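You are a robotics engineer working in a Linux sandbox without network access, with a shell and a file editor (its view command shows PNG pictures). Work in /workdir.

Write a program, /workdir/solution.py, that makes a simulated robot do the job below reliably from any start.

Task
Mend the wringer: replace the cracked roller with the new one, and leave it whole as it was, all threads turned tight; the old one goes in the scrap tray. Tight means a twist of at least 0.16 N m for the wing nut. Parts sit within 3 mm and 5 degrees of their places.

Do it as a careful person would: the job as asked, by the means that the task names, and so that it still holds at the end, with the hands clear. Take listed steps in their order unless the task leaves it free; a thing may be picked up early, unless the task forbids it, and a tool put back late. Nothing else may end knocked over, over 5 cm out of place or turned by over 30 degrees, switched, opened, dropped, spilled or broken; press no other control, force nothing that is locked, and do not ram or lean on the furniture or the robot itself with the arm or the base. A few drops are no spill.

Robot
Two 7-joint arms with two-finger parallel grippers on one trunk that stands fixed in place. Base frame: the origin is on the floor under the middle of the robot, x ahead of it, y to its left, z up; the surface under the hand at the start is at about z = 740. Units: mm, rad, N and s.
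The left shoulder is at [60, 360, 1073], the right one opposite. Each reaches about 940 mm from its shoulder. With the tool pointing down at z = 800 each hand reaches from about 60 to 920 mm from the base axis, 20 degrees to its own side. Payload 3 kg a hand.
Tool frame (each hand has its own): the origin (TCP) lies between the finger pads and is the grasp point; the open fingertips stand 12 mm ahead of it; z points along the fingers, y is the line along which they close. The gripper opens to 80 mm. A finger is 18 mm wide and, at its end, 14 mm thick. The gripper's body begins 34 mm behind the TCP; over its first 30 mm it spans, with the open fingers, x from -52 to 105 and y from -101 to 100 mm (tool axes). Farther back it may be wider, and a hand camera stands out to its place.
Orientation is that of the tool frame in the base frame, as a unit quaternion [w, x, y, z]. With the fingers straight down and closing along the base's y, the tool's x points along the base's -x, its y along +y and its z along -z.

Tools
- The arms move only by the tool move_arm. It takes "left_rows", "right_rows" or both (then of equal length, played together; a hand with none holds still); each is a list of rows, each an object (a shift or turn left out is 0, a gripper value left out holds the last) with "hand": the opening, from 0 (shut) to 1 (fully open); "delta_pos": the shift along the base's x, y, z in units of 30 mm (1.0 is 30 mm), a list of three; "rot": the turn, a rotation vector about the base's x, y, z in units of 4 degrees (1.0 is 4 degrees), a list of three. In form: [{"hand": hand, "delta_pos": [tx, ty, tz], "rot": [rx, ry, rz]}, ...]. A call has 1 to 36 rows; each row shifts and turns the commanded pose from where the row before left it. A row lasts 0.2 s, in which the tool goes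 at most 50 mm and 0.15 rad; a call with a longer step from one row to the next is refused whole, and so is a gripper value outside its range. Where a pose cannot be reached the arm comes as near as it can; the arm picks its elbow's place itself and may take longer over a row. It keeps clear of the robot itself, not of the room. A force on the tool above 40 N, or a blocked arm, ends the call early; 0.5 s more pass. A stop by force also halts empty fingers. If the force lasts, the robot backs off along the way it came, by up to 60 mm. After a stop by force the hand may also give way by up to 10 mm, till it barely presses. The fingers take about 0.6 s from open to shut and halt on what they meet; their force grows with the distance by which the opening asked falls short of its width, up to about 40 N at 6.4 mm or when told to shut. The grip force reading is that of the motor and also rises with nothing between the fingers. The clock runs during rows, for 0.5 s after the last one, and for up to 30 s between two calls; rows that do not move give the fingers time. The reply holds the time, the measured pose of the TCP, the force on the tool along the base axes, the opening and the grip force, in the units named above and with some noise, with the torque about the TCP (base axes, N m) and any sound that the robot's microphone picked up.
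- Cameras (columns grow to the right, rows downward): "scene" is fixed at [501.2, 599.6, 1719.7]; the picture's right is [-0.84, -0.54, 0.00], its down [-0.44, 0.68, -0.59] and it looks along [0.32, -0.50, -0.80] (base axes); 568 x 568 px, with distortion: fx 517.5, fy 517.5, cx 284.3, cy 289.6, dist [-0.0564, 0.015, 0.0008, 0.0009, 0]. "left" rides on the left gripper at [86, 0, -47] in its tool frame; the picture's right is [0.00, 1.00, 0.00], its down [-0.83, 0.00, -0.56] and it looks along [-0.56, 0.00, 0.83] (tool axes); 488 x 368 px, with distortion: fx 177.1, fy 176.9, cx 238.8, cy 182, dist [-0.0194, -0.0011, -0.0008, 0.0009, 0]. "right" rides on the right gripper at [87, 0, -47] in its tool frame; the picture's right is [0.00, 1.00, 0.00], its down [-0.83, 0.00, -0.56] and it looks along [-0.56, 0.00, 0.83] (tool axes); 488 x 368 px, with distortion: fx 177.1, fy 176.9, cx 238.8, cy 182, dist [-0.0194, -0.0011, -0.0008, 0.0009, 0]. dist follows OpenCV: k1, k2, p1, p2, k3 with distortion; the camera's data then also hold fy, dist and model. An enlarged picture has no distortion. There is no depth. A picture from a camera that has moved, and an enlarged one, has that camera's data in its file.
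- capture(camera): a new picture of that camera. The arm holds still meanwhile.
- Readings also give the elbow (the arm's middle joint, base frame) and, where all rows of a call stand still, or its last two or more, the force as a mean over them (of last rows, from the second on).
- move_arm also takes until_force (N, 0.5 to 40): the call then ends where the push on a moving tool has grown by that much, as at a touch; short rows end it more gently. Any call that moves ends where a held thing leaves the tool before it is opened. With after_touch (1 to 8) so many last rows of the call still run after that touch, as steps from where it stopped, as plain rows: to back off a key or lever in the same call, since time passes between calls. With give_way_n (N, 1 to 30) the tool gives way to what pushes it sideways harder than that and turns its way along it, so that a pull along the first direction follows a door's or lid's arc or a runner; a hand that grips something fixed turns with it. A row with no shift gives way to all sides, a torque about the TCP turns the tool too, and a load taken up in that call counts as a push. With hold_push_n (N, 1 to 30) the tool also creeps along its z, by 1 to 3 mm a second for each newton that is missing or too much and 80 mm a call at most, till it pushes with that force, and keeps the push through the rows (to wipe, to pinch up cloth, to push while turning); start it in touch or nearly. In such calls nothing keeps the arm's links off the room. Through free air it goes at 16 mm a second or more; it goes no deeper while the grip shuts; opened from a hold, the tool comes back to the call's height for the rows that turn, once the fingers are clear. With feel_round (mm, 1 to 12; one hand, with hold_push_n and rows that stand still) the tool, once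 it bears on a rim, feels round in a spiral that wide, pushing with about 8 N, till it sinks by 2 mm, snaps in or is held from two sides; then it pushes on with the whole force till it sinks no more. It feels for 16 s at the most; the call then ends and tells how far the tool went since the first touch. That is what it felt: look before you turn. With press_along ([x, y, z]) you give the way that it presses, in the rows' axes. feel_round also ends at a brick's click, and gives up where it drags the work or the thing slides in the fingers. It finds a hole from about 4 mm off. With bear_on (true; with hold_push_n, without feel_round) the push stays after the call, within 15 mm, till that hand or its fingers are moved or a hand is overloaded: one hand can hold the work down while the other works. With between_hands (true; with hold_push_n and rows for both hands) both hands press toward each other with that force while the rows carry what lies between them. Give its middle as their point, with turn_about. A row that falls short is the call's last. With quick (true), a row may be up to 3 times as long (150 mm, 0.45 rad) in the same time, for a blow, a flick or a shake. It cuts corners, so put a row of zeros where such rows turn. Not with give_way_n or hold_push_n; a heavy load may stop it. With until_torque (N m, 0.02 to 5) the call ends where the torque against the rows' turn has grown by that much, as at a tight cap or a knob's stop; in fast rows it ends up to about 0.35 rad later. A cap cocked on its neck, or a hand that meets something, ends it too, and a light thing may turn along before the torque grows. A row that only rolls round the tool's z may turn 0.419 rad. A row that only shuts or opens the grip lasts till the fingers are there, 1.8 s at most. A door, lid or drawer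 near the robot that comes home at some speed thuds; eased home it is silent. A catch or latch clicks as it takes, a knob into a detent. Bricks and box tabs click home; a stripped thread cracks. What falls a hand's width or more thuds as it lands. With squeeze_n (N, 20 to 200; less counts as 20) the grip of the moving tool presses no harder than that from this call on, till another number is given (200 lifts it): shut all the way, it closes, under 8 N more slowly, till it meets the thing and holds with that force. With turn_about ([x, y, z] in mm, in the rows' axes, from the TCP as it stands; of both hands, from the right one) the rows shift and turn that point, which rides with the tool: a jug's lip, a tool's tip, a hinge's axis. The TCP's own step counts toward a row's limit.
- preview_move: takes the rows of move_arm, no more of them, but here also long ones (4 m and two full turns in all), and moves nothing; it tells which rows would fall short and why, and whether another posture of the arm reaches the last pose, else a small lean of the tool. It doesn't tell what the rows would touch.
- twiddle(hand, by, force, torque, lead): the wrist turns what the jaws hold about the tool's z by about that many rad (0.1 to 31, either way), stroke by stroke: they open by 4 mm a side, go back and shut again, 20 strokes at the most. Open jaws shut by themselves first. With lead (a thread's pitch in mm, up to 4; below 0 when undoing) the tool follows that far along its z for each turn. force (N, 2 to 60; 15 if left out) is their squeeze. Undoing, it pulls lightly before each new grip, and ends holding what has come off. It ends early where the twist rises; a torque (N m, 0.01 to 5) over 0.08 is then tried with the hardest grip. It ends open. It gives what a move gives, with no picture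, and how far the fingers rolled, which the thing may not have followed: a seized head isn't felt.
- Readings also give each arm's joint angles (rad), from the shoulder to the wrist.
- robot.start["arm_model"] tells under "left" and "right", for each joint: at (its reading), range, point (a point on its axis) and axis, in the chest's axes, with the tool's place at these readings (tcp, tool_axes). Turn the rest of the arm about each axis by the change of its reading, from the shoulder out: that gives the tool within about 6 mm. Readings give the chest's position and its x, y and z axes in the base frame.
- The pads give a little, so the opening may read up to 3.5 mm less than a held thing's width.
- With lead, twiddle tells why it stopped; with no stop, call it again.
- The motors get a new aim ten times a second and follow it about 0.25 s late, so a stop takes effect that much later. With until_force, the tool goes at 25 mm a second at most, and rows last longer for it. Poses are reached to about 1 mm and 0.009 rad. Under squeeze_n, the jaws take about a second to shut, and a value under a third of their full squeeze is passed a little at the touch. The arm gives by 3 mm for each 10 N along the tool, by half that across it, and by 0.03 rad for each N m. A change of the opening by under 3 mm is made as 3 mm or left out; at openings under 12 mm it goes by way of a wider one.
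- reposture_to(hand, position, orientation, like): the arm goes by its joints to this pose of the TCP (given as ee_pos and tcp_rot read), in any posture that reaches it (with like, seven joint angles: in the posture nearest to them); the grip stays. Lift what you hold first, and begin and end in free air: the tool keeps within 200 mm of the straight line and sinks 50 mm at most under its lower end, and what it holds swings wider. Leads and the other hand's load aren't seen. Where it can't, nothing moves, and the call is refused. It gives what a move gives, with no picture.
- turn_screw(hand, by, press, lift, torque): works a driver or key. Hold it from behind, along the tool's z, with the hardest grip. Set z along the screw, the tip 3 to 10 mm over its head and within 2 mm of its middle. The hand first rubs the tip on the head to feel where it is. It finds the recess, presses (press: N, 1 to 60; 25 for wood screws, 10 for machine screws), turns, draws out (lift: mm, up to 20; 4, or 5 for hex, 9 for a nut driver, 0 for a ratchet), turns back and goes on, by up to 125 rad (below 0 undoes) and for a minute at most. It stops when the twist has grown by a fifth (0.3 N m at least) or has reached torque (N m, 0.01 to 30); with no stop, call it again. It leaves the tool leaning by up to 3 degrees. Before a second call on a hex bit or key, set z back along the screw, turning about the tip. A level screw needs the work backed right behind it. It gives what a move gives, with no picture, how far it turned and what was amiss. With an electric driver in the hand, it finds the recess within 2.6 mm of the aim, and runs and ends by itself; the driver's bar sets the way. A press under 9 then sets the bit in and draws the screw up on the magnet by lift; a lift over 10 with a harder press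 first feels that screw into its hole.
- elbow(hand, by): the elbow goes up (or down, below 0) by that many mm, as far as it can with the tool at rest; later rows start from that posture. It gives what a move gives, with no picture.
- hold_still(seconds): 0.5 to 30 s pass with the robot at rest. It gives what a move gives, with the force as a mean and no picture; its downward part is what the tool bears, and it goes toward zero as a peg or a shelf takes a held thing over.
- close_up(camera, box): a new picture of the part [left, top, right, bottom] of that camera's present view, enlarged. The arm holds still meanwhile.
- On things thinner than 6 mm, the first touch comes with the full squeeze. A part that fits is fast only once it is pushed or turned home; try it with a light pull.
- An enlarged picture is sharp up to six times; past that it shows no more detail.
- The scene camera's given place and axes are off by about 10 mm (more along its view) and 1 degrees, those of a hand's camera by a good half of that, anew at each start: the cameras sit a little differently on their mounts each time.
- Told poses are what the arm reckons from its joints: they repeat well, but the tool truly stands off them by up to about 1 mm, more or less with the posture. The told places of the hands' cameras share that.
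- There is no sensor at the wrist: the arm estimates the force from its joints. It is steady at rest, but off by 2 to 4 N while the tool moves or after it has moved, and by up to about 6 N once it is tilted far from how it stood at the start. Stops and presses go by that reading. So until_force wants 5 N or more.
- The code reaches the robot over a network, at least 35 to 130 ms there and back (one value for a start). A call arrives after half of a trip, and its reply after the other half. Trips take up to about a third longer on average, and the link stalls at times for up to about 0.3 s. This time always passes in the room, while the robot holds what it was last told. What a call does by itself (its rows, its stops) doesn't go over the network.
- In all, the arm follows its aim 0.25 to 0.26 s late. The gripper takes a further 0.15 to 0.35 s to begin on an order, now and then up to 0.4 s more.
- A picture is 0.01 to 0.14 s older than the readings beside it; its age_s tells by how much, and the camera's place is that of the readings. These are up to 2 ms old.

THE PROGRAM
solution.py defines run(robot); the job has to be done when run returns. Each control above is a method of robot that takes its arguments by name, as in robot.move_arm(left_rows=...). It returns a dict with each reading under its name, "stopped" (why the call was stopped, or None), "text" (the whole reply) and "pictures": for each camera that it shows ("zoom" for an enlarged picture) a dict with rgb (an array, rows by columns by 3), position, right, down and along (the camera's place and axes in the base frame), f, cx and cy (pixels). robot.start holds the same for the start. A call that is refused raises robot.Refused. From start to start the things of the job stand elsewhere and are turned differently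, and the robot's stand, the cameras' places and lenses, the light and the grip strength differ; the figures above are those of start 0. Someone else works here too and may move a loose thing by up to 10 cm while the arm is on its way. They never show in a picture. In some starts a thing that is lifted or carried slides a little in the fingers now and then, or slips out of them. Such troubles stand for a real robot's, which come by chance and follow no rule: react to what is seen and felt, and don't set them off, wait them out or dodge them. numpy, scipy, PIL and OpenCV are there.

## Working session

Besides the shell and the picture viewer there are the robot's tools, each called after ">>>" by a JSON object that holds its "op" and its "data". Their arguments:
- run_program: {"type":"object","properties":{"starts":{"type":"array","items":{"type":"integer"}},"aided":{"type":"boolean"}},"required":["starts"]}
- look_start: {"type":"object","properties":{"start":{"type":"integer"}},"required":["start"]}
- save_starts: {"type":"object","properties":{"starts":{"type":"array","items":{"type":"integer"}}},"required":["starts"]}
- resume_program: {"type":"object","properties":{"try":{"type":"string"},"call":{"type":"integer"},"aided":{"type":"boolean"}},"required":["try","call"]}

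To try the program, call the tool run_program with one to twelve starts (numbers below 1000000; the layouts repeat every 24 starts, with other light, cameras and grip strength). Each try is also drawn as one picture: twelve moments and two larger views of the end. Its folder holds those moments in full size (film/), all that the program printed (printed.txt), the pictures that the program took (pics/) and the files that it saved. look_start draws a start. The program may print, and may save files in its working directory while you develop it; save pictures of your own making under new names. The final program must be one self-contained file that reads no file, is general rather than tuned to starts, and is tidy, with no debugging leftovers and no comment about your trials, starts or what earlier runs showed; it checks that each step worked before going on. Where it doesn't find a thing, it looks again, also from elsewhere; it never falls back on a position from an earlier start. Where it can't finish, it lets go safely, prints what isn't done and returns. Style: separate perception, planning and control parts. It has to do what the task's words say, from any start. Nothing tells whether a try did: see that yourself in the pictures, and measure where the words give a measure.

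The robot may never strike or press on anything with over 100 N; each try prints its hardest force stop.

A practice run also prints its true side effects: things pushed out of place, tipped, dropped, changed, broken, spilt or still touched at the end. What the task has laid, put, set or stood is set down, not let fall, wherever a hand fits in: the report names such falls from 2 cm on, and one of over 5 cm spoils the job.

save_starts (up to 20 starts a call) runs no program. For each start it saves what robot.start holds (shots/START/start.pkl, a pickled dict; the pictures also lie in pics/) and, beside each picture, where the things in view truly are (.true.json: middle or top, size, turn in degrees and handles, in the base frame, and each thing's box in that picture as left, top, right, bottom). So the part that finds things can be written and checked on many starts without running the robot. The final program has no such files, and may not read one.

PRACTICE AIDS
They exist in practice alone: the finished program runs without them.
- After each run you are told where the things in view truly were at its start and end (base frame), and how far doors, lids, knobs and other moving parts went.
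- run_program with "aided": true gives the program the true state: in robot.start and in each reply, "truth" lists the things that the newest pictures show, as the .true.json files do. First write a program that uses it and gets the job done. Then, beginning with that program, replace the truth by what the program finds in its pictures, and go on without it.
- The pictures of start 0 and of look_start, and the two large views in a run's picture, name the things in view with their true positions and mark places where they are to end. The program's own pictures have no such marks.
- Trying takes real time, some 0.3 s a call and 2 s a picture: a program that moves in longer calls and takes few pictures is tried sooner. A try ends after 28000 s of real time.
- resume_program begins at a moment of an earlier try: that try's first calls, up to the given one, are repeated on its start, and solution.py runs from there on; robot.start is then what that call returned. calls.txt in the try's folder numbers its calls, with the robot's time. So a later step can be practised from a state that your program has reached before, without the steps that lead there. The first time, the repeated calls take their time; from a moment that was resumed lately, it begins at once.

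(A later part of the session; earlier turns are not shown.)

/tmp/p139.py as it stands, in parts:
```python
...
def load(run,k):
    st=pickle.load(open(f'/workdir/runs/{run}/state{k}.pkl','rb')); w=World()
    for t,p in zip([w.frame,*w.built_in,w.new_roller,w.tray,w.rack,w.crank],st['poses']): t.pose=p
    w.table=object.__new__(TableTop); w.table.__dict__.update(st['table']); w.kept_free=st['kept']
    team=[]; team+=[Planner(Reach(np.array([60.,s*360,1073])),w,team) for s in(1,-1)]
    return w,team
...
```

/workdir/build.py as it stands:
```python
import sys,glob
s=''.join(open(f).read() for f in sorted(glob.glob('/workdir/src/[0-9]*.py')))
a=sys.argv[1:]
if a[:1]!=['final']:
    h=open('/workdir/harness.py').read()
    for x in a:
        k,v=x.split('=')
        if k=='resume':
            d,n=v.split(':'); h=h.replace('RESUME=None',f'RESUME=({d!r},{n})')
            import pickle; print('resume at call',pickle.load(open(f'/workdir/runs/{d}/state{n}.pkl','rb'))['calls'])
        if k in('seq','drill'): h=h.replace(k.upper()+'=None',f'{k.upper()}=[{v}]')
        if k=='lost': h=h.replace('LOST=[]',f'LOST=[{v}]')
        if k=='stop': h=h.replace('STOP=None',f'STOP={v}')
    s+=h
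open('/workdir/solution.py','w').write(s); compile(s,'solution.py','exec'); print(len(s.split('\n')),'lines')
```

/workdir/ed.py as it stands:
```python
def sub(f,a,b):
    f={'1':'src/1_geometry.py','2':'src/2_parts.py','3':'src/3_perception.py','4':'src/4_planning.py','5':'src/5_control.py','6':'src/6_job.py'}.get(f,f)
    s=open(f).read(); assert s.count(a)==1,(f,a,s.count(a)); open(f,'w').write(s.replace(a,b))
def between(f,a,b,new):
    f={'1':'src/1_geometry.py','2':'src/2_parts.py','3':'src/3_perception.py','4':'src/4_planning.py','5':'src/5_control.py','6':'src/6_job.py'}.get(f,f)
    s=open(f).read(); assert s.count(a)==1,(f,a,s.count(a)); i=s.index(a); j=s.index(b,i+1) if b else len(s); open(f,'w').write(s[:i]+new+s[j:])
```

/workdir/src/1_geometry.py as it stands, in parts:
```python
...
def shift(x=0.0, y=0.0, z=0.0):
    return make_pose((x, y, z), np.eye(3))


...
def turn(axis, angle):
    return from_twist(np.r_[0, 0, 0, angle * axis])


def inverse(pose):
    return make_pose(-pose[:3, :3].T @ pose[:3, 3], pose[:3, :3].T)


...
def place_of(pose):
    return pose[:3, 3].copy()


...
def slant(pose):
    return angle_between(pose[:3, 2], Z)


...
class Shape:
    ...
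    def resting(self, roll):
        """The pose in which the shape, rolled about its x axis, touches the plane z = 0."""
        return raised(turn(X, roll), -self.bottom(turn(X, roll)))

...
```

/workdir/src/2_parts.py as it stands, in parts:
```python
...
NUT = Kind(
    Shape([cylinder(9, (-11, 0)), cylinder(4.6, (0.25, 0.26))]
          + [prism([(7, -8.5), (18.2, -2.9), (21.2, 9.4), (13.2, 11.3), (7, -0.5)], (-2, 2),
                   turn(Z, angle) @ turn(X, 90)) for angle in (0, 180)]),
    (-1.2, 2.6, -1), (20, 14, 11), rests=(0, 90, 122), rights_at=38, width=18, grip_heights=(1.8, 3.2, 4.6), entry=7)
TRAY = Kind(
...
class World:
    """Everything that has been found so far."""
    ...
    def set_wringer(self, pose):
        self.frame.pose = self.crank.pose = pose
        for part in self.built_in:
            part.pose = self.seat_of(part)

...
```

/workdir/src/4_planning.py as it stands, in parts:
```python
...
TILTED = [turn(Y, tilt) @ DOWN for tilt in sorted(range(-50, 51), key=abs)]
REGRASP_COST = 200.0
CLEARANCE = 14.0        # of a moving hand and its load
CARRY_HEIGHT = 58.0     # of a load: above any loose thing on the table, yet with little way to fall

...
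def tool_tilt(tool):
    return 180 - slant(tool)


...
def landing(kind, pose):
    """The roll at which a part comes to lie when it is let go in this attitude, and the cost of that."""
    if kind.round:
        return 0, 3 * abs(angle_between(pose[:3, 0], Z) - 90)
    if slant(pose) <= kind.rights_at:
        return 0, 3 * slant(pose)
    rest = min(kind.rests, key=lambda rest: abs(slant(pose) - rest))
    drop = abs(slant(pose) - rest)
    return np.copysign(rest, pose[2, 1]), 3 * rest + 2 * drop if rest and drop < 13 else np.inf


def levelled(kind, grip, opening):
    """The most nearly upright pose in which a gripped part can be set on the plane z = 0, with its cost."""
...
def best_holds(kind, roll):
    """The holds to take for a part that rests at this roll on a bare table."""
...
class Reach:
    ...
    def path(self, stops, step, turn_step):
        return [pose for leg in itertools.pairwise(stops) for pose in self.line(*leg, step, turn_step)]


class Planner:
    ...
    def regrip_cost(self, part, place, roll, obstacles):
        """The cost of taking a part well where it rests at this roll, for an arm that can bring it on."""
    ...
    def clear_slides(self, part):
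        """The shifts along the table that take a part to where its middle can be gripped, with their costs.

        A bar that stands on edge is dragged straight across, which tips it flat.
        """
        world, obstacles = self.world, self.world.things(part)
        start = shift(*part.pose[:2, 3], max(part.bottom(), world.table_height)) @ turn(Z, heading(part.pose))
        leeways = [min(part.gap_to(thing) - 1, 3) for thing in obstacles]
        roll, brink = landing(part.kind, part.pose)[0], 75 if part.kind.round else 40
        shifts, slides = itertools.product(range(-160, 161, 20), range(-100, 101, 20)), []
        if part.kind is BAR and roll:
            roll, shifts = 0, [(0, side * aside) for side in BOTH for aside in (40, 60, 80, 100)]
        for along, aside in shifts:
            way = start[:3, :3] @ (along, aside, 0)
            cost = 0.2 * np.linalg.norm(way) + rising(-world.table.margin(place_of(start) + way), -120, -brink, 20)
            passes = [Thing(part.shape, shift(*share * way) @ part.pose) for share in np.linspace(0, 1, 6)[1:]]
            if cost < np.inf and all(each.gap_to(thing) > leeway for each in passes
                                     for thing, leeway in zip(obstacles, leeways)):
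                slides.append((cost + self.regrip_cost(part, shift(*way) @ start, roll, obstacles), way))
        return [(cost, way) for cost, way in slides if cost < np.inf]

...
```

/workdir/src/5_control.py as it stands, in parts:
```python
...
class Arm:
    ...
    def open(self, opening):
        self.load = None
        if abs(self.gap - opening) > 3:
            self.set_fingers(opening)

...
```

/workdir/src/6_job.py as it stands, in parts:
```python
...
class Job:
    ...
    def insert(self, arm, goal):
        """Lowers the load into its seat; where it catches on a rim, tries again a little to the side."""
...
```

View /tmp/m.png

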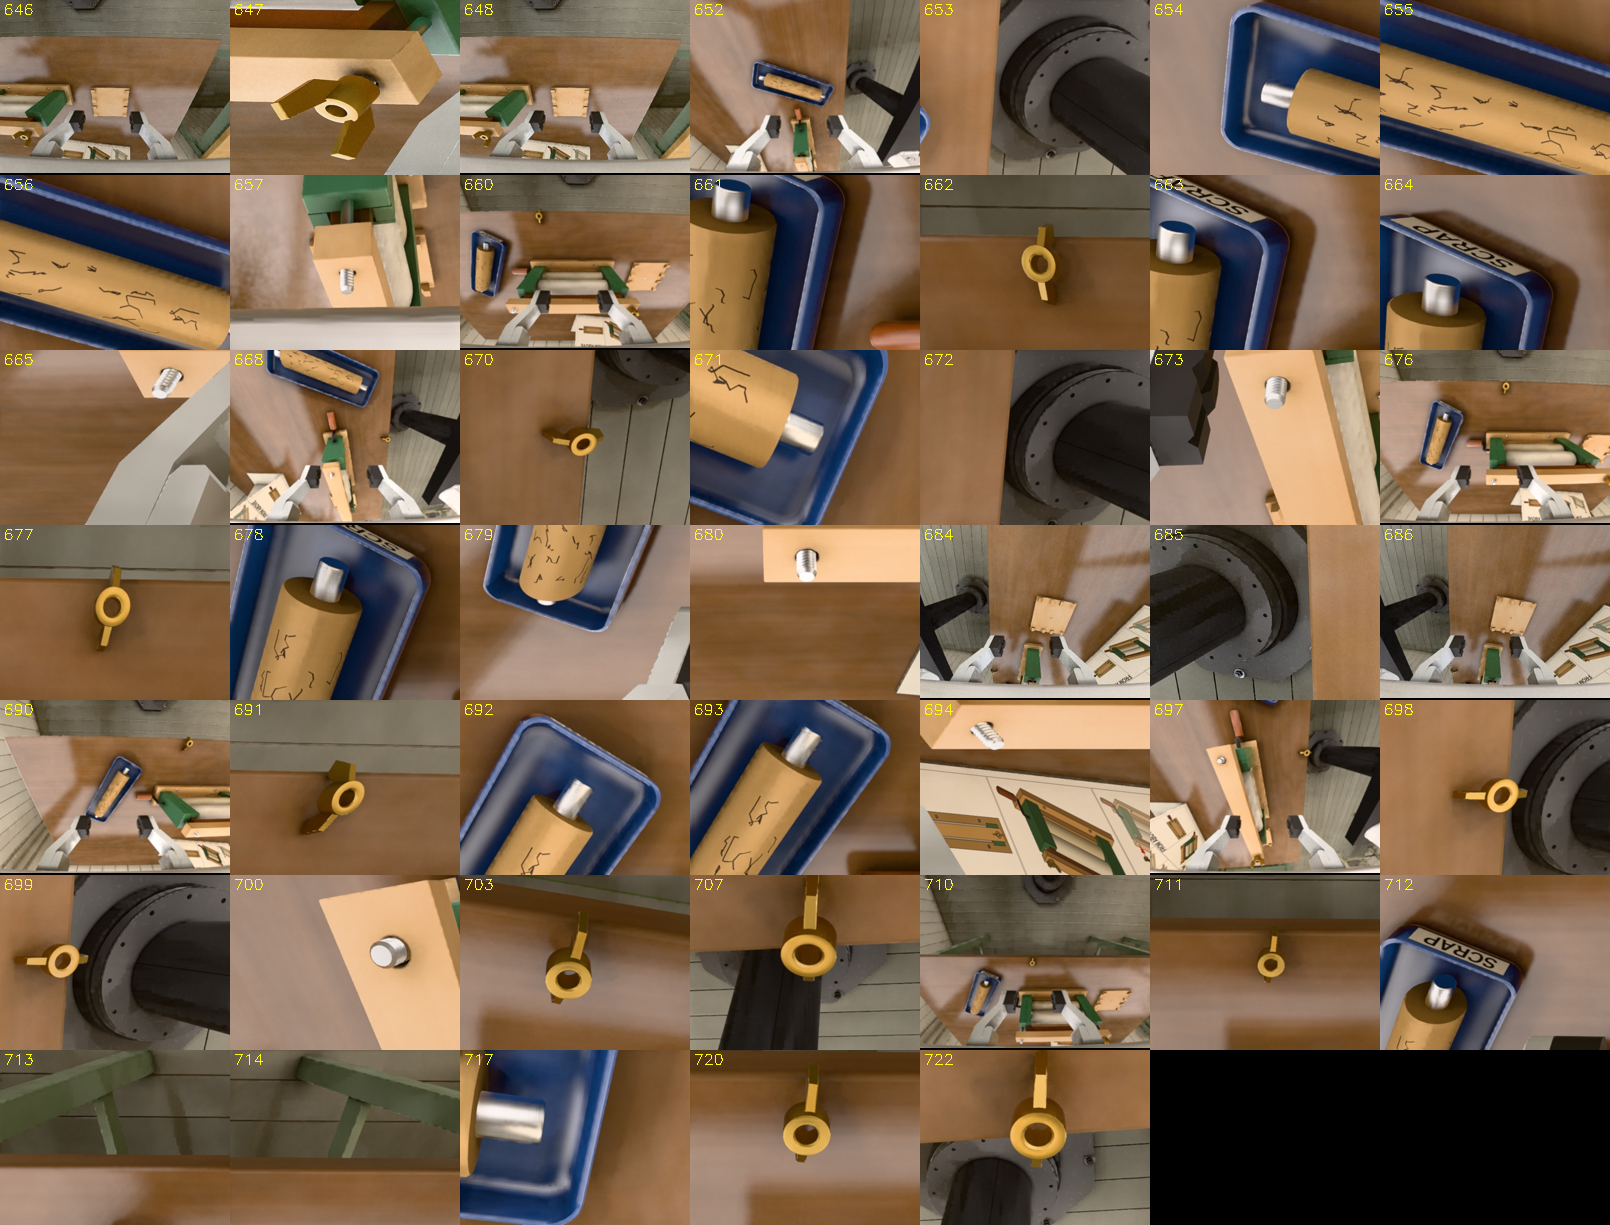

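View /tmp/m2.png

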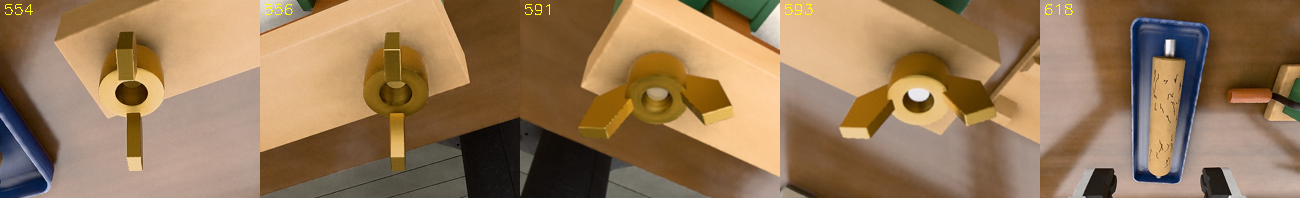

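```bash
cd /workdir && python3 - <<'E'
import sys; sys.path.insert(0,'/workdir')
from ed import *
sub('2',"rests=(0, 90, 122), rights_at=38, width=18, grip_heights=(1.8, 3.2, 4.6), entry=7)","rests=(0, 90, 122, 180), rights_at=38, width=18, grip_heights=(1.8, 3.2, 4.6),\n    entry=7)")
E
python3 - <<'E'
from dev import *
for r in NUT.rests:
    hs=best_holds(NUT,r); print(r,len(hs))
    for h in hs[:4]:
        pose=NUT.shape.resting(r); tool=pose@h.pose; c,p=levelled(NUT,inverse(h.pose),h.opening)
        print('  ',round(h.cost,1),round(h.width,1),h.low,h.overturns,'tilt',round(tool_tilt(tool)),'tcp',place_of(tool),'->',round(c),round(slant(p)),landing(NUT,p))
E
python3 build.py stop=2; cat lg.py
```

```text
0 2
   0.0 18 False False tilt 0 tcp [ 0.   0.  12.8] -> 0 0 (0, np.float64(0.0))
   0.0 18 False False tilt 0 tcp [ 0.   0.  12.8] -> 0 0 (0, np.float64(0.0))
90 1
   55.6 42.4 True True tilt 16 tcp [ 0.   -6.46 15.22] -> 78 26 (0, np.float64(77.99999999999999))
122 1
   30.0 42.4 True True tilt 0 tcp [-0.   -5.94 13.2 ] -> 270 90 (np.float64(90.0), np.float64(270.0))
180 2
   36.4 42.4 True True tilt 8 tcp [ 0.    0.31 14.34] -> 376 127 (np.float64(122.0), np.float64(376.0))
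   36.4 42.4 True True tilt 8 tcp [-0.   -0.31 14.34] -> 376 127 (np.float64(-122.0), np.float64(376.0))
2337 lines
import sys,re
# lg.py run from_step to_step [-m] : log between steps (-m: without moves)
d=sys.argv[1]; a=int(sys.argv[2]); b=int(sys.argv[3]); m='-m' in sys.argv
n=[int(x[2:]) for x in sys.argv if x.startswith('-n')]
on=False;k=0
for ln in open(f'/workdir/runs/{d}/log.txt'):
    if ln.startswith('STEP'): on=a<=int(ln.split()[1])<=b
    if on and not (m and ln.startswith('  .') and 'stopped' not in ln and '!!' not in ln):
        ln=re.sub(r'stopped in row (\d+) \(\w+ hand\):',r'STOP\1',ln).replace('; the commanded pose is now the measured one','').replace('the force on the tool changed by as much as was asked','force')
        ln=re.sub(r'\[ +','[',re.sub(' +',' ',ln))
        print(ln.rstrip()[:230]); k+=1
        if n and k>=n[0]: break
```

>>> {"op": "run_program", "data": {"starts": [190]}}

```text
start 190: the program ran to its end; ended at 190 s after 124 calls; force stops 0; side effects: none; picture: runs/062_start190/film.png
truly, at the start (base frame, mm): new roller middle [811.0, 281.0, 770.0], turned -166.0 degrees; bearing yoke middle [720.0, -50.0, 875.0], turned -90.0 degrees; pressure bar middle [720.0, -50.0, 906.0], turned -90.0 degrees; wing nut middle [720.0, 84.0, 926.0], turned -90.0 degrees; wing nut middle [720.0, -184.0, 926.0], turned -90.0 degrees; cracked roller middle [720.0, -50.0, 844.0], turned -90.0 degrees; scrap top [712.0, -391.0, 744.0], turned -28.0 degrees
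truly, at the end (base frame, mm): new roller middle [811.0, 281.0, 770.0], turned -166.0 degrees; bearing yoke middle [720.0, -50.0, 875.0], turned -90.0 degrees; pressure bar middle [720.0, -50.0, 906.0], turned -90.0 degrees; wing nut middle [613.0, 170.0, 751.0], turned 150.0 degrees; wing nut middle [720.0, -184.0, 926.0], turned -90.0 degrees; cracked roller middle [720.0, -50.0, 844.0], turned -90.0 degrees; scrap top [712.0, -391.0, 744.0], turned -28.0 degrees; wringer crank middle [720.0, -68.0, 797.0], turned to 0.0 degrees (shut 0.0, open 360.0); scrap tray middle [712.0, -391.0, 752.0], turned -28.0 degrees
truly, parts that move: wringer crank turns from 0 (shut) to 360 (open) degrees: 0 at the start, 0 to 0 on the way, 0 at the end
The wringer is mended.
```

```bash
cd /workdir && cat > craft.py <<'E'
from dev import *
def craft(src,K,calls,left=None,right=None,old=None,**over):
    st=pickle.load(open(f'runs/{src}/state1.pkl','rb'))
    w=World(); fr=st['poses'][0]; w.set_wringer(fr)
    P=st['poses']  # frame, nutL, nutR, bar, yoke, old, new, tray, rack, crank
    st['studs']=[place_of(P[1]),place_of(P[2])]
    P[6]=P[5].copy(); P[5]=old if old is not None else P[7]@shift(0,0,26)
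    if left is not None: P[1]=left
    if right is not None: P[2]=right
    for k,v in over.items(): P[dict(bar=3,yoke=4,new=6)[k]]=v
    st['calls']=calls
    pickle.dump(st,open(f'runs/{src}/state{K}.pkl','wb'))
E
python3 - <<'E'
from craft import *
craft('062_start190',10,731,left=shift(720,84,927)@turn(Z,-161),right=shift(640,-200,800),old=shift(710,-391,766)@turn(Z,151))
E
python3 build.py resume=062_start190:10 lost=1
```

```text
resume at call 731
2337 lines
```

>>> {"op": "resume_program", "data": {"try": "061_start190", "call": 731}}

```text
start 190: the program ran to its end; ended at 2090 s after 432 calls; force stops 0; side effects: none; picture: runs/063_start190/film.png
truly, at the start (base frame, mm): new roller middle [811.0, 281.0, 770.0], turned -166.0 degrees; bearing yoke middle [720.0, -50.0, 875.0], turned -90.0 degrees; pressure bar middle [720.0, -50.0, 906.0], turned -90.0 degrees; wing nut middle [720.0, 84.0, 926.0], turned -90.0 degrees; wing nut middle [720.0, -184.0, 926.0], turned -90.0 degrees; cracked roller middle [720.0, -50.0, 844.0], turned -90.0 degrees; scrap top [712.0, -391.0, 744.0], turned -28.0 degrees
truly, at the end (base frame, mm): new roller middle [719.0, -49.0, 844.0], turned -90.0 degrees; bearing yoke middle [720.0, -50.0, 875.0], turned -90.0 degrees; pressure bar middle [720.0, -50.0, 906.0], turned -90.0 degrees; wing nut middle [720.0, 84.0, 927.0], turned -161.0 degrees; wing nut middle [579.0, -130.0, 751.0], turned 173.0 degrees; cracked roller middle [710.0, -391.0, 766.0], turned 151.0 degrees; scrap top [712.0, -392.0, 744.0], turned -28.0 degrees; scrap tray middle [712.0, -392.0, 752.0], turned -28.0 degrees
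truly, parts that move: wringer crank turns from 0 (shut) to 360 (open) degrees: 0 at the start, -0.1 to 0 on the way, -0.1 at the end
lear ['right', 'right wing nut', 0]
Setback (screw on the right wing nut): the right wing nut does not come clear.
TRACE slide_clear ['right', 'right wing nut', 0]
TRACE slide_clear ['right', 'right wing nut', 0]
TRACE slide_clear ['right', 'right wing nut', 0]
TRACE slide_clear ['right', 'right wing nut', 0]
Setback (screw on the right wing nut): the right wing nut does not come clear.
TRACE slide_clear ['right', 'right wing nut', 0]
TRACE slide_clear ['right', 'right wing nut', 0]
TRACE slide_clear ['right', 'right wing nut', 0]
TRACE slide_clear ['right', 'right wing nut', 0]
Setback (screw on the right wing nut): the right wing nut does not come clear.
TRACE slide_clear ['right', 'right wing nut', 0]
TRACE slide_clear ['right', 'right wing nut', 0]
TRACE slide_clear ['right', 'right wing nut', 0]
TRACE slide_clear ['right', 'right wing nut', 0]
Setback (screw on the right wing nut): the right wing nut does not come clear.
TRACE slide_clear ['right', 'right wing nut', 0]
TRACE slide_clear ['right', 'right wing nut', 0]
TRACE slide_clear ['right', 'right wing nut', 0]
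TRACE slide_clear ['right', 'right wing nut', 0]
Setback (screw on the right wing nut): the right wing nut does not come clear.
TRACE slide_clear ['right', 'right wing nut', 0]
TRACE slide_clear ['right', 'right wing nut', 0]
TRACE slide_clear ['right', 'right wing nut', 0]
TRACE slide_clear ['right', 'right wing nut', 0]
Setback (screw on the right wing nut): the right wing nut does not come clear.
TRACE slide_clear ['right', 'right wing nut', 0]
TRACE slide_clear ['right', 'right wing nut', 0]
TRACE slide_clear ['right', 'right wing nut', 0]
TRACE slide_clear ['right', 'right wing nut', 0]
Setback (screw on the right wing nut): the right wing nut does not come clear.
TRACE slide_clear ['right', 'right wing nut', 0]
TRACE slide_clear ['right', 'right wing nut', 0]
TRACE slide_clear ['right', 'right wing nut', 0]
TRACE slide_clear ['right', 'right wing nut', 0]
Setback (screw on the right wing nut): the right wing nut does not come clear.
TRACE slide_clear ['right', 'right wing nut', 0]
TRACE slide_clear ['right', 'right wing nut', 0]
TRACE slide_clear ['right', 'right wing nut', 0]
TRACE slide_clear ['right', 'right wing nut', 0]
Setback (screw on the right wing nut): the right wing nut does not come clear.
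Stopped: could not screw on the right wing nut. Not done: screw on the right wing nut; tighten the left wing nut; tighten the right wing nut; tighten the left wing nut; check the work.
```

```bash
cd /workdir && python3 - <<'E'
import sys; sys.path.insert(0,'/workdir')
from ed import *
sub('4',"""                slides.append((cost + self.regrip_cost(part, shift(*way) @ start, roll, obstacles), way))
""","""                cost += ROLL_COST * abs(roll) + self.regrip_cost(part, shift(*way) @ start, roll, obstacles)
                slides.append((cost, way))
""")
sub('4',"REGRASP_COST = 200.0\n","REGRASP_COST = 200.0\nROLL_COST = 3.0         # for each degree by which a part lies on its side or its back\n")
sub('4',"        return 0, 3 * slant(pose)\n","        return 0, ROLL_COST * slant(pose)\n")
sub('4',"3 * rest + 2 * drop if rest","ROLL_COST * rest + 2 * drop if rest")
E
python3 build.py resume=062_start190:10 lost=1
```

```text
resume at call 731
2339 lines
```

>>> {"op": "resume_program", "data": {"try": "061_start190", "call": 731}}

```text
start 190: the program ran to its end; ended at 1787 s after 238 calls; force stops 0; side effects: none; picture: runs/064_start190/film.png
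truly, at the start (base frame, mm): new roller middle [811.0, 281.0, 770.0], turned -166.0 degrees; bearing yoke middle [720.0, -50.0, 875.0], turned -90.0 degrees; pressure bar middle [720.0, -50.0, 906.0], turned -90.0 degrees; wing nut middle [720.0, 84.0, 926.0], turned -90.0 degrees; wing nut middle [720.0, -184.0, 926.0], turned -90.0 degrees; cracked roller middle [720.0, -50.0, 844.0], turned -90.0 degrees; scrap top [712.0, -391.0, 744.0], turned -28.0 degrees
truly, at the end (base frame, mm): new roller middle [719.0, -49.0, 844.0], turned -90.0 degrees; bearing yoke middle [720.0, -50.0, 875.0], turned -90.0 degrees; pressure bar middle [720.0, -50.0, 906.0], turned -90.0 degrees; wing nut middle [720.0, 84.0, 926.0], turned 30.0 degrees; wing nut middle [720.0, -184.0, 926.0], turned 159.0 degrees; cracked roller middle [710.0, -391.0, 766.0], turned 151.0 degrees; scrap top [712.0, -392.0, 744.0], turned -28.0 degrees; scrap tray middle [712.0, -392.0, 752.0], turned -28.0 degrees
truly, parts that move: wringer crank turns from 0 (shut) to 360 (open) degrees: -0.1 at the start, -0.1 to -0.1 on the way, -0.1 at the end
Setback (screw on the right wing nut): stopped in row 11 (left hand): the held thing left the tool; the commanded pose is now the measured one.
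Setback (backing off): the right wing nut slipped out of the fingers.
Setback (screw on the right wing nut): stopped in row 15 (left hand): the held thing left the tool; the commanded pose is now the measured one.
The wringer is mended.
```

```bash
cd /workdir && python3 lg.py 064_start190 10 10 | cut -c1-170 | head -150
```

```text
STEP 10 screw on the right wing nut call 731 t=1280.8
 preview ['stopped', 'every row is in reach', 'pictures'] every row is in reach
 .733 t1283 r n9 [573.3 -201.8 979.5] y0.0 F[0.9 0.5 0.1] Tz0.34 g39.8 j7=0.30
 fit1 sightings nut q=0.47 [526.6 -147.5 753.9|-177.2 p-0.8 r-0.9] from [526.0 -148.0 751.1|140.0 p0.0 r0.0] n6 0.5s
 fit2 sightings nut q=0.32 [525.0 -143.2 748.2|144.1 p3.5 r85.6] from [526.0 -148.0 749.1|140.0 p0.0 r90.0] n12 1.0s
 fit3 sightings nut q=0.38 [528.9 -141.6 740.5|172.5 p-15.5 r53.8] from [526.0 -148.0 747.8|140.0 p0.0 r58.0] n12 1.0s
 fit4 sightings nut q=0.86 [526.0 -148.5 750.1|-7.6 p0.6 r-0.2] from [526.0 -148.0 751.4|140.0 p0.0 r0.0] n12 1.0s
 fit5 sightings nut q=0.43 [855.2 -429.3 751.6|79.9 p1.0 r0.8] from [852.0 -444.0 751.1|80.0 p0.0 r0.0] n6 0.3s
 fit6 sightings nut q=0.58 [850.1 -443.7 749.1|-161.1 p-18.8 r71.2] from [852.0 -444.0 749.1|80.0 p0.0 r90.0] n12 0.6s
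 fit7 sightings nut q=0.57 [852.9 -442.0 746.6|-142.9 p-22.1 r50.0] from [852.0 -444.0 747.8|80.0 p0.0 r58.0] n12 0.6s
 fit8 sightings nut q=0.39 [857.1 -442.5 753.3|66.5 p2.8 r-0.4] from [852.0 -444.0 751.4|80.0 p0.0 r0.0] n12 0.6s
 fit9 sightings nut q=0.29 [618.5 -343.9 751.2|-132.4 p0.0 r0.1] from [616.0 -342.0 751.1|160.0 p0.0 r0.0] n6 0.4s
 fit10 sightings nut q=0.26 [617.2 -344.8 749.2|-50.0 p0.7 r89.3] from [616.0 -342.0 749.1|160.0 p0.0 r90.0] n12 0.7s
 fit11 sightings nut q=0.32 [624.5 -345.7 746.5|62.0 p17.1 r52.8] from [616.0 -342.0 747.8|160.0 p0.0 r58.0] n12 0.7s
 fit12 sightings nut q=0.38 [614.5 -342.1 751.3|146.2 p0.5 r-1.2] from [616.0 -342.0 751.4|160.0 p0.0 r0.0] n12 0.7s
 fit13 sightings nut q=0.36 [636.3 -341.0 751.1|-173.1 p-2.0 r0.1] from [638.0 -340.0 751.1|140.0 p0.0 r0.0] n6 0.3s
 fit14 sightings nut q=0.50 [634.7 -347.1 750.4|47.4 p-7.2 r82.8] from [638.0 -340.0 749.1|140.0 p0.0 r90.0] n12 0.5s
 fit15 sightings nut q=0.36 [636.0 -342.4 747.6|17.9 p2.3 r57.9] from [638.0 -340.0 747.8|140.0 p0.0 r58.0] n12 0.5s
 fit16 sightings nut q=0.26 [638.5 -340.5 751.4|-9.0 p-0.0 r-0.0] from [638.0 -340.0 751.4|140.0 p0.0 r0.0] n12 0.6s
 fit17 sightings nut q=0.71 [726.7 92.9 924.8|17.8 p-0.1 r0.4] from [708.0 70.0 925.1|40.0 p0.0 r0.0] n6 0.4s
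 fit18 sightings nut q=0.47 [706.4 71.3 922.1|-129.5 p19.2 r70.8] from [708.0 70.0 923.1|40.0 p0.0 r90.0] n12 0.8s
 fit19 sightings nut q=0.32 [720.5 77.4 922.3|76.4 p-16.6 r55.6] from [708.0 70.0 921.8|40.0 p0.0 r58.0] n12 0.8s
 fit20 sightings nut q=0.41 [707.1 68.8 923.4|-144.1 p0.6 r0.5] from [708.0 70.0 925.4|40.0 p0.0 r0.0] n12 0.7s
 fit21 sightings nut q=0.14 [700.3 -161.6 921.3|104.5 p-0.7 r0.2] from [720.2 -183.5 926.0|89.9 p0.0 r-0.0] n1 0.1s
 fit22 sightings nut q=0.09 [705.1 -193.1 928.0|84.8 p2.6 r1.4] from [720.2 -183.5 933.0|89.9 p0.0 r-0.0] n1 0.1s
 fit23 sightings nut q=0.19 [720.3 -192.4 924.7|163.1 p0.8 r-0.7] from [720.2 -183.5 926.0|149.9 p-0.0 r-0.0] n1 0.1s
 fit24 sightings nut q=0.15 [700.6 -177.0 928.1|135.0 p-1.9 r-0.3] from [720.2 -183.5 933.0|149.9 p-0.0 r-0.0] n1 0.1s
 fit25 sightings nut q=0.21 [710.5 -192.4 923.1|-157.6 p-0.3 r0.7] from [720.2 -183.5 926.0|-150.1 p-0.0 r-0.0] n1 0.1s
 fit26 sightings nut q=0.20 [695.4 -190.9 931.0|-141.0 p0.4 r0.1] from [720.2 -183.5 933.0|-150.1 p-0.0 r-0.0] n1 0.1s
 .742 t1301 r n13 [521. -161.6 856.9] y70.2 F[-0.9 0.4 -0.3] Tz0.16 g39.8 j7=-0.61
 fit27 <genexpr> nut q=0.95 [525.8 -148.4 750.8|-7.6 p-0.1 r-0.7] from [526.0 -148.5 750.1|-7.6 p0.6 r-0.2] n1 0.1s
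 .744 t1316 r n1 [521. -161.5 856.8] y70.1 F[-0.7 0.3 -0.1] Tz0.16 g63.7 j7=-0.61
 .745 t1318 r n6 [524.8 -157.7 823.7] y82.5 F[0. 1. 0.2] Tz0.10 g63.7 j7=-0.93
 fit28 confirm nut q=0.98 [525.7 -147.7 750.4|-7.8 p0.1 r-0.5] from [525.8 -148.4 751.4|-7.6 p-0.1 r-0.0] n1 0.1s
 .747 t1320 r n4 [524.8 -151.6 785.5] y82.4 F[1.2 0. -0.6] Tz0.06 g63.7 j7=-0.87
 .748 t1323 r n15 [525.6 -147.8 753.9] y82.3 F[-0.7 0.1 -0.1] Tz-0.07 g63.7 j7=-0.83 STOP15 force; the commanded pose now lies on the row's line, as far along as
 .749 t1324 r n2 [525.9 -147.7 754.2] y82.4 F[-0.3 0.7 -0.3] Tz-0.12 g63.9 j7=-0.84
 .750 t1326 r n1 [525.8 -147.1 753.9] y82.4 F[-0.6 0.3 3.2] Tz0.01 g40.7 j7=-0.83
 .751 t1329 r n12 [525.7 -147.4 777.7] y82.5 F[0.4 0.2 -1.6] Tz-0.13 g40.7 j7=-0.86
 fit29 inspect_grip nut q=0.95 [525.7 -146.5 774.9|-7.6 p-0.2 r-0.8] from [526.0 -147.4 775.4|-7.6 p-0.2 r-0.0] n3 0.4s
 .753 t1338 r n23 [601.4 136.1 784.1] y179.7 F[1.1 0.4 -0.8] Tz-0.17 g40.7 j7=-1.05
 fit30 inspect_grip nut q=0.91 [604.3 136.0 782.9|89.6 p-0.2 r52.6] from [604.3 136.0 782.7|89.6 p-0.3 r52.5] n3 0.4s
 .755 t1340 r n2 [602. 135. 784.4] y179.8 F[1.4 0.8 -0.7] Tz-0.21 g40.7 j7=-1.06
 .756 t1343 r n15 [602. 136.6 755.8] y179.7 F[0.7 -0.1 0.3] Tz-0.23 g40.7 j7=-1.02 STOP13 force; the commanded pose now lies on the row's line, as far along as
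 .757 t1344 r n2 [601.3 135.2 756.8] y179.7 F[0.9 1. 0.1] Tz-0.30 g40.7 j7=-1.02
 .758 t1345 r n1 [601.3 135.3 756.8] y179.7 F[0.9 1.2 0.1] Tz-0.32 g52.9 j7=-1.02
 .759 t1347 r n6 [587.1 135.3 760.7] y179.7 F[1.3 0.9 -2.1] Tz-0.18 g52.9 j7=-0.99
 .760 t1348 r n6 [537.6 136. 809.9] y179.9 F[1. 0.4 -0.8] Tz-0.40 g52.9 j7=-0.96
 .761 t1355 r n30 [558.6 -401.4 1091.3] y0.0 F[0.6 0.4 -0.6] Tz0.13 g52.9 j7=-0.07
 .763 t1358 l n11 [535.6 130.2 972.6] y0.1 F[-1. 0.9 -2. ] Tz0.00 g54.3 j7=-0.34
 fit31 sightings nut q=0.40 [593.4 131.1 750.1|-118.4 p-1.8 r-1.0] from [593.6 124.9 751.1|120.0 p0.0 r0.0] n6 0.5s
 fit32 sightings nut q=0.90 [600.6 131.3 744.4|87.8 p16.2 r73.8] from [593.6 124.9 749.1|120.0 p0.0 r90.0] n12 1.0s
 fit33 sightings nut q=0.52 [603.2 131.3 744.8|82.0 p8.6 r56.9] from [593.6 124.9 747.8|120.0 p0.0 r58.0] n12 0.9s
 fit34 sightings nut q=0.37 [593.9 134.1 750.1|46.0 p-3.1 r0.1] from [593.6 124.9 751.4|120.0 p0.0 r0.0] n12 1.0s
 fit35 sightings nut q=0.30 [473.3 -92.8 750.3|89.9 p-1.2 r-1.9] from [489.6 -101.1 751.1|60.0 p0.0 r0.0] n6 0.5s
 fit36 sightings nut q=0.37 [481.9 -97.1 748.9|88.0 p21.3 r68.7] from [489.6 -101.1 749.1|60.0 p0.0 r90.0] n12 0.9s
 fit37 sightings nut q=0.36 [495.5 -94.0 748.6|-46.4 p-22.2 r49.0] from [489.6 -101.1 747.8|60.0 p0.0 r58.0] n12 0.9s
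 fit38 sightings nut q=0.34 [499.4 -94.2 749.7|-96.2 p-2.7 r-2.5] from [489.6 -101.1 751.4|60.0 p0.0 r0.0] n12 0.9s
 fit39 sightings nut q=0.41 [820.4 227.7 752.2|-167.9 p-1.2 r0.5] from [819.6 218.9 751.1|160.0 p0.0 r0.0] n6 0.3s
 fit40 sightings nut q=0.35 [824.5 225.3 747.8|-55.0 p-7.5 r82.5] from [819.6 218.9 749.1|160.0 p0.0 r90.0] n12 0.5s
 fit41 sightings nut q=0.35 [820.7 220.2 748.8|132.7 p-4.9 r57.6] from [819.6 218.9 747.8|160.0 p0.0 r58.0] n12 0.5s
 fit42 sightings nut q=0.33 [812.6 220.0 748.8|73.1 p0.4 r-1.5] from [819.6 218.9 751.4|160.0 p0.0 r0.0] n12 0.5s
 fit43 sightings nut q=0.36 [504.0 392.6 749.0|84.5 p1.7 r-0.3] from [491.6 404.9 751.1|60.0 p0.0 r0.0] n6 0.5s
 fit44 sightings nut q=0.45 [501.7 398.0 749.6|-101.3 p-19.7 r70.2] from [491.6 404.9 749.1|60.0 p0.0 r90.0] n12 0.9s
 fit45 sightings nut q=0.35 [501.5 389.8 741.2|-65.9 p10.0 r55.5] from [491.6 404.9 747.8|60.0 p0.0 r58.0] n12 0.9s
 fit46 sightings nut q=0.34 [496.9 406.9 750.3|-55.3 p2.1 r-0.2] from [491.6 404.9 751.4|60.0 p0.0 r0.0] n12 0.9s
 .770 t1374 l n13 [582.7 162.9 878.2] y-70.1 F[-0.9 -0.7 -2. ] Tz-0.01 g54.3 j7=-1.62
 fit47 <genexpr> nut q=0.94 [598.2 131.5 749.1|87.5 p19.0 r71.0] from [600.6 131.3 744.4|87.8 p16.2 r73.8] n1 0.1s
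 .772 t1379 l n1 [582.7 162.9 878.3] y-70.0 F[-1. -0.8 -2. ] Tz-0.03 g63.2 j7=-1.61
 .773 t1382 l n12 [605.3 131.7 823.3] y-2.3 F[0.8 -0.1 -0.3] Tz-0.04 g63.2 j7=-0.40
 fit48 confirm nut q=0.95 [598.8 131.7 747.2|87.7 p18.3 r71.6] from [598.2 131.5 749.1|87.5 p19.0 r71.0] n1 0.1s
 .775 t1383 l n4 [606. 132.3 784.2] y-2.3 F[0.4 -1.5 -0.4] Tz-0.12 g63.2 j7=-0.41
 .776 t1387 l n15 [605.8 131.6 752.2] y-2.3 F[-1.2 -1. -0.3] Tz-0.02 g63.2 j7=-0.41 STOP15 force; the commanded pose now lies on the row's line, as far along as t
 .777 t1388 l n2 [605.7 131.7 752.2] y-2.7 F[-1. -0.6 -0.7] Tz0.00 g63.2 j7=-0.41
 .778 t1389 l n1 [605.6 131.8 752.2] y-2.7 F[-1. -0.6 -0.5] Tz0.00 g39.6 j7=-0.41
 .779 t1392 l n12 [605.4 131.6 776.7] y-2.7 F[-0.3 -1.1 -3. ] Tz-0.10 g39.6 j7=-0.41
 fit49 inspect_grip nut q=0.98 [598.5 132.2 773.0|88.3 p18.0 r71.9] from [598.9 132.2 773.4|87.5 p19.1 r70.9] n3 0.4s
 .781 t1397 l n27 [607.9 167. 810.6] y-66.4 F[-0.9 -1.6 -1.2] Tz-0.08 g23.7 j7=-1.59 STOP11 the held thing left the tool
Setback (screw on the right wing nut): STOP11 the held thing left the tool.
 .782 t1398 l n4 [607.6 167.6 840.2] y-66.3 F[-1.6 0.2 -3.7] Tz-0.16 g0.0 j7=-1.58
Setback (backing off): the right wing nut slipped out of the fingers.
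 .783 t1400 l n1 [607.8 167.7 840.2] y-66.3 F[0.2 0.4 -2.7] Tz-0.17 g53.4 j7=-1.58
 .784 t1401 l n5 [607.3 167.7 885.8] y-66.3 F[-0.9 -1. -3.3] Tz-0.09 g53.4 j7=-1.56
 .786 t1404 l n13 [536.3 168.6 972.5] y0.0 F[-0.1 -0.8 -3.3] Tz-0.09 g53.4 j7=-0.40
 fit50 sightings nut q=0.41 [616.3 228.8 750.7|79.5 p-1.9 r0.0] from [614.7 234.1 751.1|80.0 p0.0 r0.0] n6 0.5s
 fit51 sightings nut q=0.95 [623.2 230.4 744.3|102.7 p-18.3 r71.7] from [614.7 234.1 749.1|80.0 p0.0 r90.0] n12 0.9s
 fit52 sightings nut q=0.38 [624.5 230.5 740.6|104.5 p-7.1 r56.8] from [614.7 234.1 747.8|80.0 p0.0 r58.0] n12 0.9s
 fit53 sightings nut q=0.40 [609.3 226.4 751.6|116.4 p1.9 r0.7] from [614.7 234.1 751.4|80.0 p0.0 r0.0] n12 1.0s
 fit54 sightings nut q=0.28 [509.2 -70.0 751.0|92.5 p-0.1 r0.0] from [490.7 -73.9 751.1|60.0 p0.0 r0.0] n6 0.5s
 fit55 sightings nut q=0.31 [482.4 -75.1 749.2|86.4 p-0.8 r89.0] from [490.7 -73.9 749.1|60.0 p0.0 r90.0] n12 0.8s
 fit56 sightings nut q=0.27 [496.0 -70.8 746.4|-63.9 p-2.2 r56.8] from [490.7 -73.9 747.8|60.0 p0.0 r58.0] n12 0.8s
 fit57 sightings nut q=0.34 [495.1 -59.7 751.4|52.9 p0.3 r0.8] from [490.7 -73.9 751.4|60.0 p0.0 r0.0] n12 0.9s
 fit58 sightings nut q=0.34 [505.6 424.2 749.9|77.0 p1.6 r0.7] from [492.7 428.1 751.1|40.0 p0.0 r0.0] n6 0.5s
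 fit59 sightings nut q=0.30 [502.7 426.6 750.6|-102.7 p-22.3 r67.7] from [492.7 428.1 749.1|40.0 p0.0 r90.0] n12 0.8s
 fit60 sightings nut q=0.26 [493.8 416.4 744.5|-15.7 p-7.7 r56.8] from [492.7 428.1 747.8|40.0 p0.0 r58.0] n12 0.8s
 fit61 sightings nut q=0.34 [496.8 428.5 750.0|125.7 p-0.4 r0.3] from [492.7 428.1 751.4|40.0 p0.0 r0.0] n12 0.9s
 fit62 sightings nut q=0.28 [505.9 298.9 752.5|73.5 p0.7 r-0.4] from [494.7 300.1 751.1|60.0 p0.0 r0.0] n6 0.6s
 fit63 sightings nut q=0.35 [493.9 279.0 748.3|-26.0 p-8.3 r81.7] from [494.7 300.1 749.1|60.0 p0.0 r90.0] n12 0.9s
 fit64 sightings nut q=0.32 [500.3 300.3 746.7|-114.7 p-4.4 r58.2] from [494.7 300.1 747.8|60.0 p0.0 r58.0] n12 0.9s
 fit65 sightings nut q=0.29 [498.5 299.2 754.3|101.0 p-2.3 r2.3] from [494.7 300.1 751.4|60.0 p0.0 r0.0] n12 1.0s
 .793 t1422 l n13 [605. 261.6 877.7] y-69.9 F[-0.3 -2.2 -3.2] Tz0.07 g53.4 j7=-1.78
 fit66 <genexpr> nut q=0.93 [620.7 229.4 749.2|102.5 p-17.1 r72.9] from [623.2 230.4 744.3|102.7 p-18.3 r71.7] n1 0.1s
 .795 t1431 l n1 [604.9 261.6 877.7] y-69.9 F[-0.3 -2.2 -3.2] Tz0.07 g64.4 j7=-1.78
 .796 t1435 l n18 [645.7 235.1 822. ] y-167.5 F[-1.7 -0.2 -2.5] Tz-0.08 g64.4 j7=-3.35
 fit67 confirm nut q=0.93 [617.8 228.5 747.2|102.4 p-18.4 r71.6] from [620.7 229.4 749.0|102.5 p-17.1 r72.9] n1 0.1s
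 .798 t1437 l n4 [633.2 231.9 786. ] y-167.5 F[-1.1 0. -0.9] Tz0.03 g64.4 j7=-3.37
 .799 t1440 l n15 [624.7 229.3 754.4] y-167.5 F[-1.6 -1.6 -0.5] Tz-0.08 g64.4 j7=-3.38 STOP15 force; the commanded pose now lies on the row's line, as far along as t
 .800 t1442 l n2 [624.4 230.4 754.3] y-167.5 F[-1.2 -1. -1.6] Tz-0.06 g64.4 j7=-3.38
 .801 t1443 l n1 [624.5 230.4 754.3] y-167.5 F[-1. -1. -1.6] Tz-0.06 g39.6 j7=-3.38
 .802 t1446 l n12 [624. 230.4 778.3] y-167.5 F[-1.7 -0.8 -4.3] Tz0.00 g39.6 j7=-3.37
 fit68 inspect_grip nut q=0.97 [618.3 228.6 773.1|102.8 p-19.0 r71.0] from [618.5 228.8 772.6|102.5 p-17.2 r72.8] n3 0.4s
 .804 t1451 l n17 [603.7 158.9 791.7] y-147.9 F[-0.9 -2.3 0.5] Tz0.08 g39.6 j7=-2.60
 fit69 inspect_grip nut q=0.99 [605.6 159.1 783.0|105.0 p-8.4 r24.7] from [605.7 159.1 783.4|105.1 p-8.6 r24.9] n3 0.4s
 .806 t1452 l n2 [603.7 159.1 791.8] y-147.8 F[-1.1 -2.3 0.6] Tz0.07 g39.6 j7=-2.61
 .807 t1456 l n15 [602.4 157.9 754.8] y-147.8 F[0.1 -1.3 -0.4] Tz0.12 g17.2 j7=-2.54 STOP15 the held thing left the tool
Setback (screw on the right wing nut): STOP15 the held thing left the tool.
 .808 t1457 l n4 [602.3 158.3 785. ] y-147.8 F[0.2 -2.4 -2.5] Tz0.32 g16.3 j7=-2.56
 .809 t1459 l n4 [603. 158.8 793.2] y-147.8 F[0.4 -1.5 -2.5] Tz0.27 g16.3 j7=-2.57
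 fit70 inspect_grip nut q=0.51 [600.8 156.9 781.9|94.6 p-10.9 r25.8] from [605.2 159.2 784.4|105.1 p-8.4 r24.8] n3 0.3s
 .811 t1460 l n2 [603.1 158.3 793.1] y-148.1 F[0.2 -2.1 -3.1] Tz0.39 g16.3 j7=-2.58
 .812 t1464 l n16 [603.2 158. 754.7] y-148.1 F[-0.2 -2. -1.2] Tz0.33 g16.3 j7=-2.56 STOP16 force; the commanded pose now lies on the row's line, as far along as t
 .813 t1465 l n2 [603.2 158. 755.9] y-148.2 F[-0.7 -1.1 -1.9] Tz0.26 g16.3 j7=-2.56
 .814 t1467 l n1 [603.2 158. 755.9] y-148.2 F[-0.6 -1.1 -1.6] Tz0.27 g28.3 j7=-2.56
 .815 t1468 l n7 [590.5 150.8 758.6] y-148.2 F[1.6 -1.3 -1.8] Tz0.25 g28.3 j7=-2.52
 .816 t1470 l n6 [546.5 123.5 805. ] y-148.2 F[1.5 -0.2 -2.4] Tz0.16 g28.3 j7=-2.42
 .818 t1476 l n27 [536.5 151.6 972.8] y-0.2 F[-1.1 -2.4 -3.5] Tz-0.14 g28.3 j7=-0.38
 fit71 sightings nut q=0.89 [601.5 155.4 748.5|-167.1 p-0.1 r0.4] from [598.2 154.4 751.1|40.0 p0.0 r0.0] n6 0.6s
 fit72 sightings nut q=0.33 [598.9 159.1 749.1|163.6 p-0.2 r89.6] from [598.2 154.4 749.1|40.0 p0.0 r90.0] n12 1.0s
 fit73 sightings nut q=0.40 [606.6 150.8 733.3|21.7 p-4.6 r58.6] from [598.2 154.4 747.8|40.0 p0.0 r58.0] n12 0.9s
 fit74 sightings nut q=0.48 [601.1 155.5 749.1|15.6 p0.1 r0.1] from [598.2 154.4 751.4|40.0 p0.0 r0.0] n12 1.0s
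 fit75 sightings nut q=0.32 [509.3 -82.1 752.2|92.1 p-0.7 r-2.1] from [490.2 -85.6 751.1|60.0 p0.0 r0.0] n6 0.5s
 fit76 sightings nut q=0.28 [502.5 -81.9 749.1|-30.2 p13.3 r76.7] from [490.2 -85.6 749.1|60.0 p0.0 r90.0] n12 0.9s
 fit77 sightings nut q=0.30 [493.4 -83.8 746.7|-159.5 p7.5 r57.0] from [490.2 -85.6 747.8|60.0 p0.0 r58.0] n12 0.9s
 fit78 sightings nut q=0.34 [494.9 -83.9 751.7|-127.4 p-1.6 r-0.9] from [490.2 -85.6 751.4|60.0 p0.0 r0.0] n12 1.0s
 fit79 sightings nut q=0.37 [505.1 402.3 750.2|81.6 p-0.9 r-0.4] from [494.2 412.4 751.1|60.0 p0.0 r0.0] n6 0.5s
 fit80 sightings nut q=0.38 [500.6 403.6 747.9|81.1 p-1.1 r88.9] from [494.2 412.4 749.1|60.0 p0.0 r90.0] n12 0.9s
 fit81 sightings nut q=0.30 [490.5 397.8 741.6|14.2 p18.0 r50.9] from [494.2 412.4 747.8|60.0 p0.0 r58.0] n12 0.9s
 fit82 sightings nut q=0.36 [510.1 405.2 751.0|80.6 p1.3 r0.2] from [494.2 412.4 751.4|60.0 p0.0 r0.0] n12 1.0s
 fit83 sightings nut q=0.24 [502.7 309.3 753.5|99.6 p1.1 r2.1] from [494.2 310.4 751.1|40.0 p0.0 r0.0] n6 0.6s
 fit84 sightings nut q=0.29 [510.6 322.7 749.5|-89.6 p12.6 r77.2] from [494.2 310.4 749.1|40.0 p0.0 r90.0] n12 0.9s
 fit85 sightings nut q=0.21 [490.8 311.6 736.2|167.9 p-8.2 r56.5] from [494.2 310.4 747.8|40.0 p0.0 r58.0] n12 1.0s
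 fit86 sightings nut q=0.30 [503.5 312.9 748.7|-76.2 p1.9 r0.4] from [494.2 310.4 751.4|40.0 p0.0 r0.0] n12 1.1s
 .825 t1494 l n13 [591.3 166.8 848.2] y-70.0 F[-0.5 -0.8 -0.6] Tz-0.14 g28.3 j7=-1.62
 fit87 <genexpr> nut q=0.97 [600.0 155.4 751.5|-167.0 p-0.1 r1.0] from [601.5 155.4 748.5|-167.1 p-0.1 r0.4] n1 0.2s
 .827 t1500 l n13 [560.4 400.3 1090.1] y-0.0 F[-0.5 -1.5 -2.2] Tz-0.10 g28.3 j7=-0.81
 .828 t1501 r n1 [558.9 -401.2 1091.1] y0.0 F[-1.1 -0.2 -0.8] Tz0.28 g40.5 j7=-0.07
 .829 t1508 r n31 [599.7 155.2 821.9] y-167.0 F[0.8 0.2 0. ] Tz-0.06 g40.5 j7=-2.41
 fit88 confirm nut q=0.95 [598.4 155.3 750.9|-167.2 p0.1 r0.1] from [600.0 155.4 751.1|-167.0 p-0.1 r0.0] n1 0.1s
 .831 t1510 r n4 [598.8 155.2 784.6] y-167.1 F[-0.8 -1. -0.5] Tz0.10 g40.5 j7=-2.41
 .832 t1513 r n14 [598.6 155.5 753.1] y-167.1 F[0.5 0.8 -0.6] Tz0.12 g40.5 j7=-2.40 STOP14 force; the commanded pose now lies on the row's line, as far along as
```

```bash
cd /workdir && cp -r src old/src_v13 && python3 build.py
```

```text
2339 lines
```

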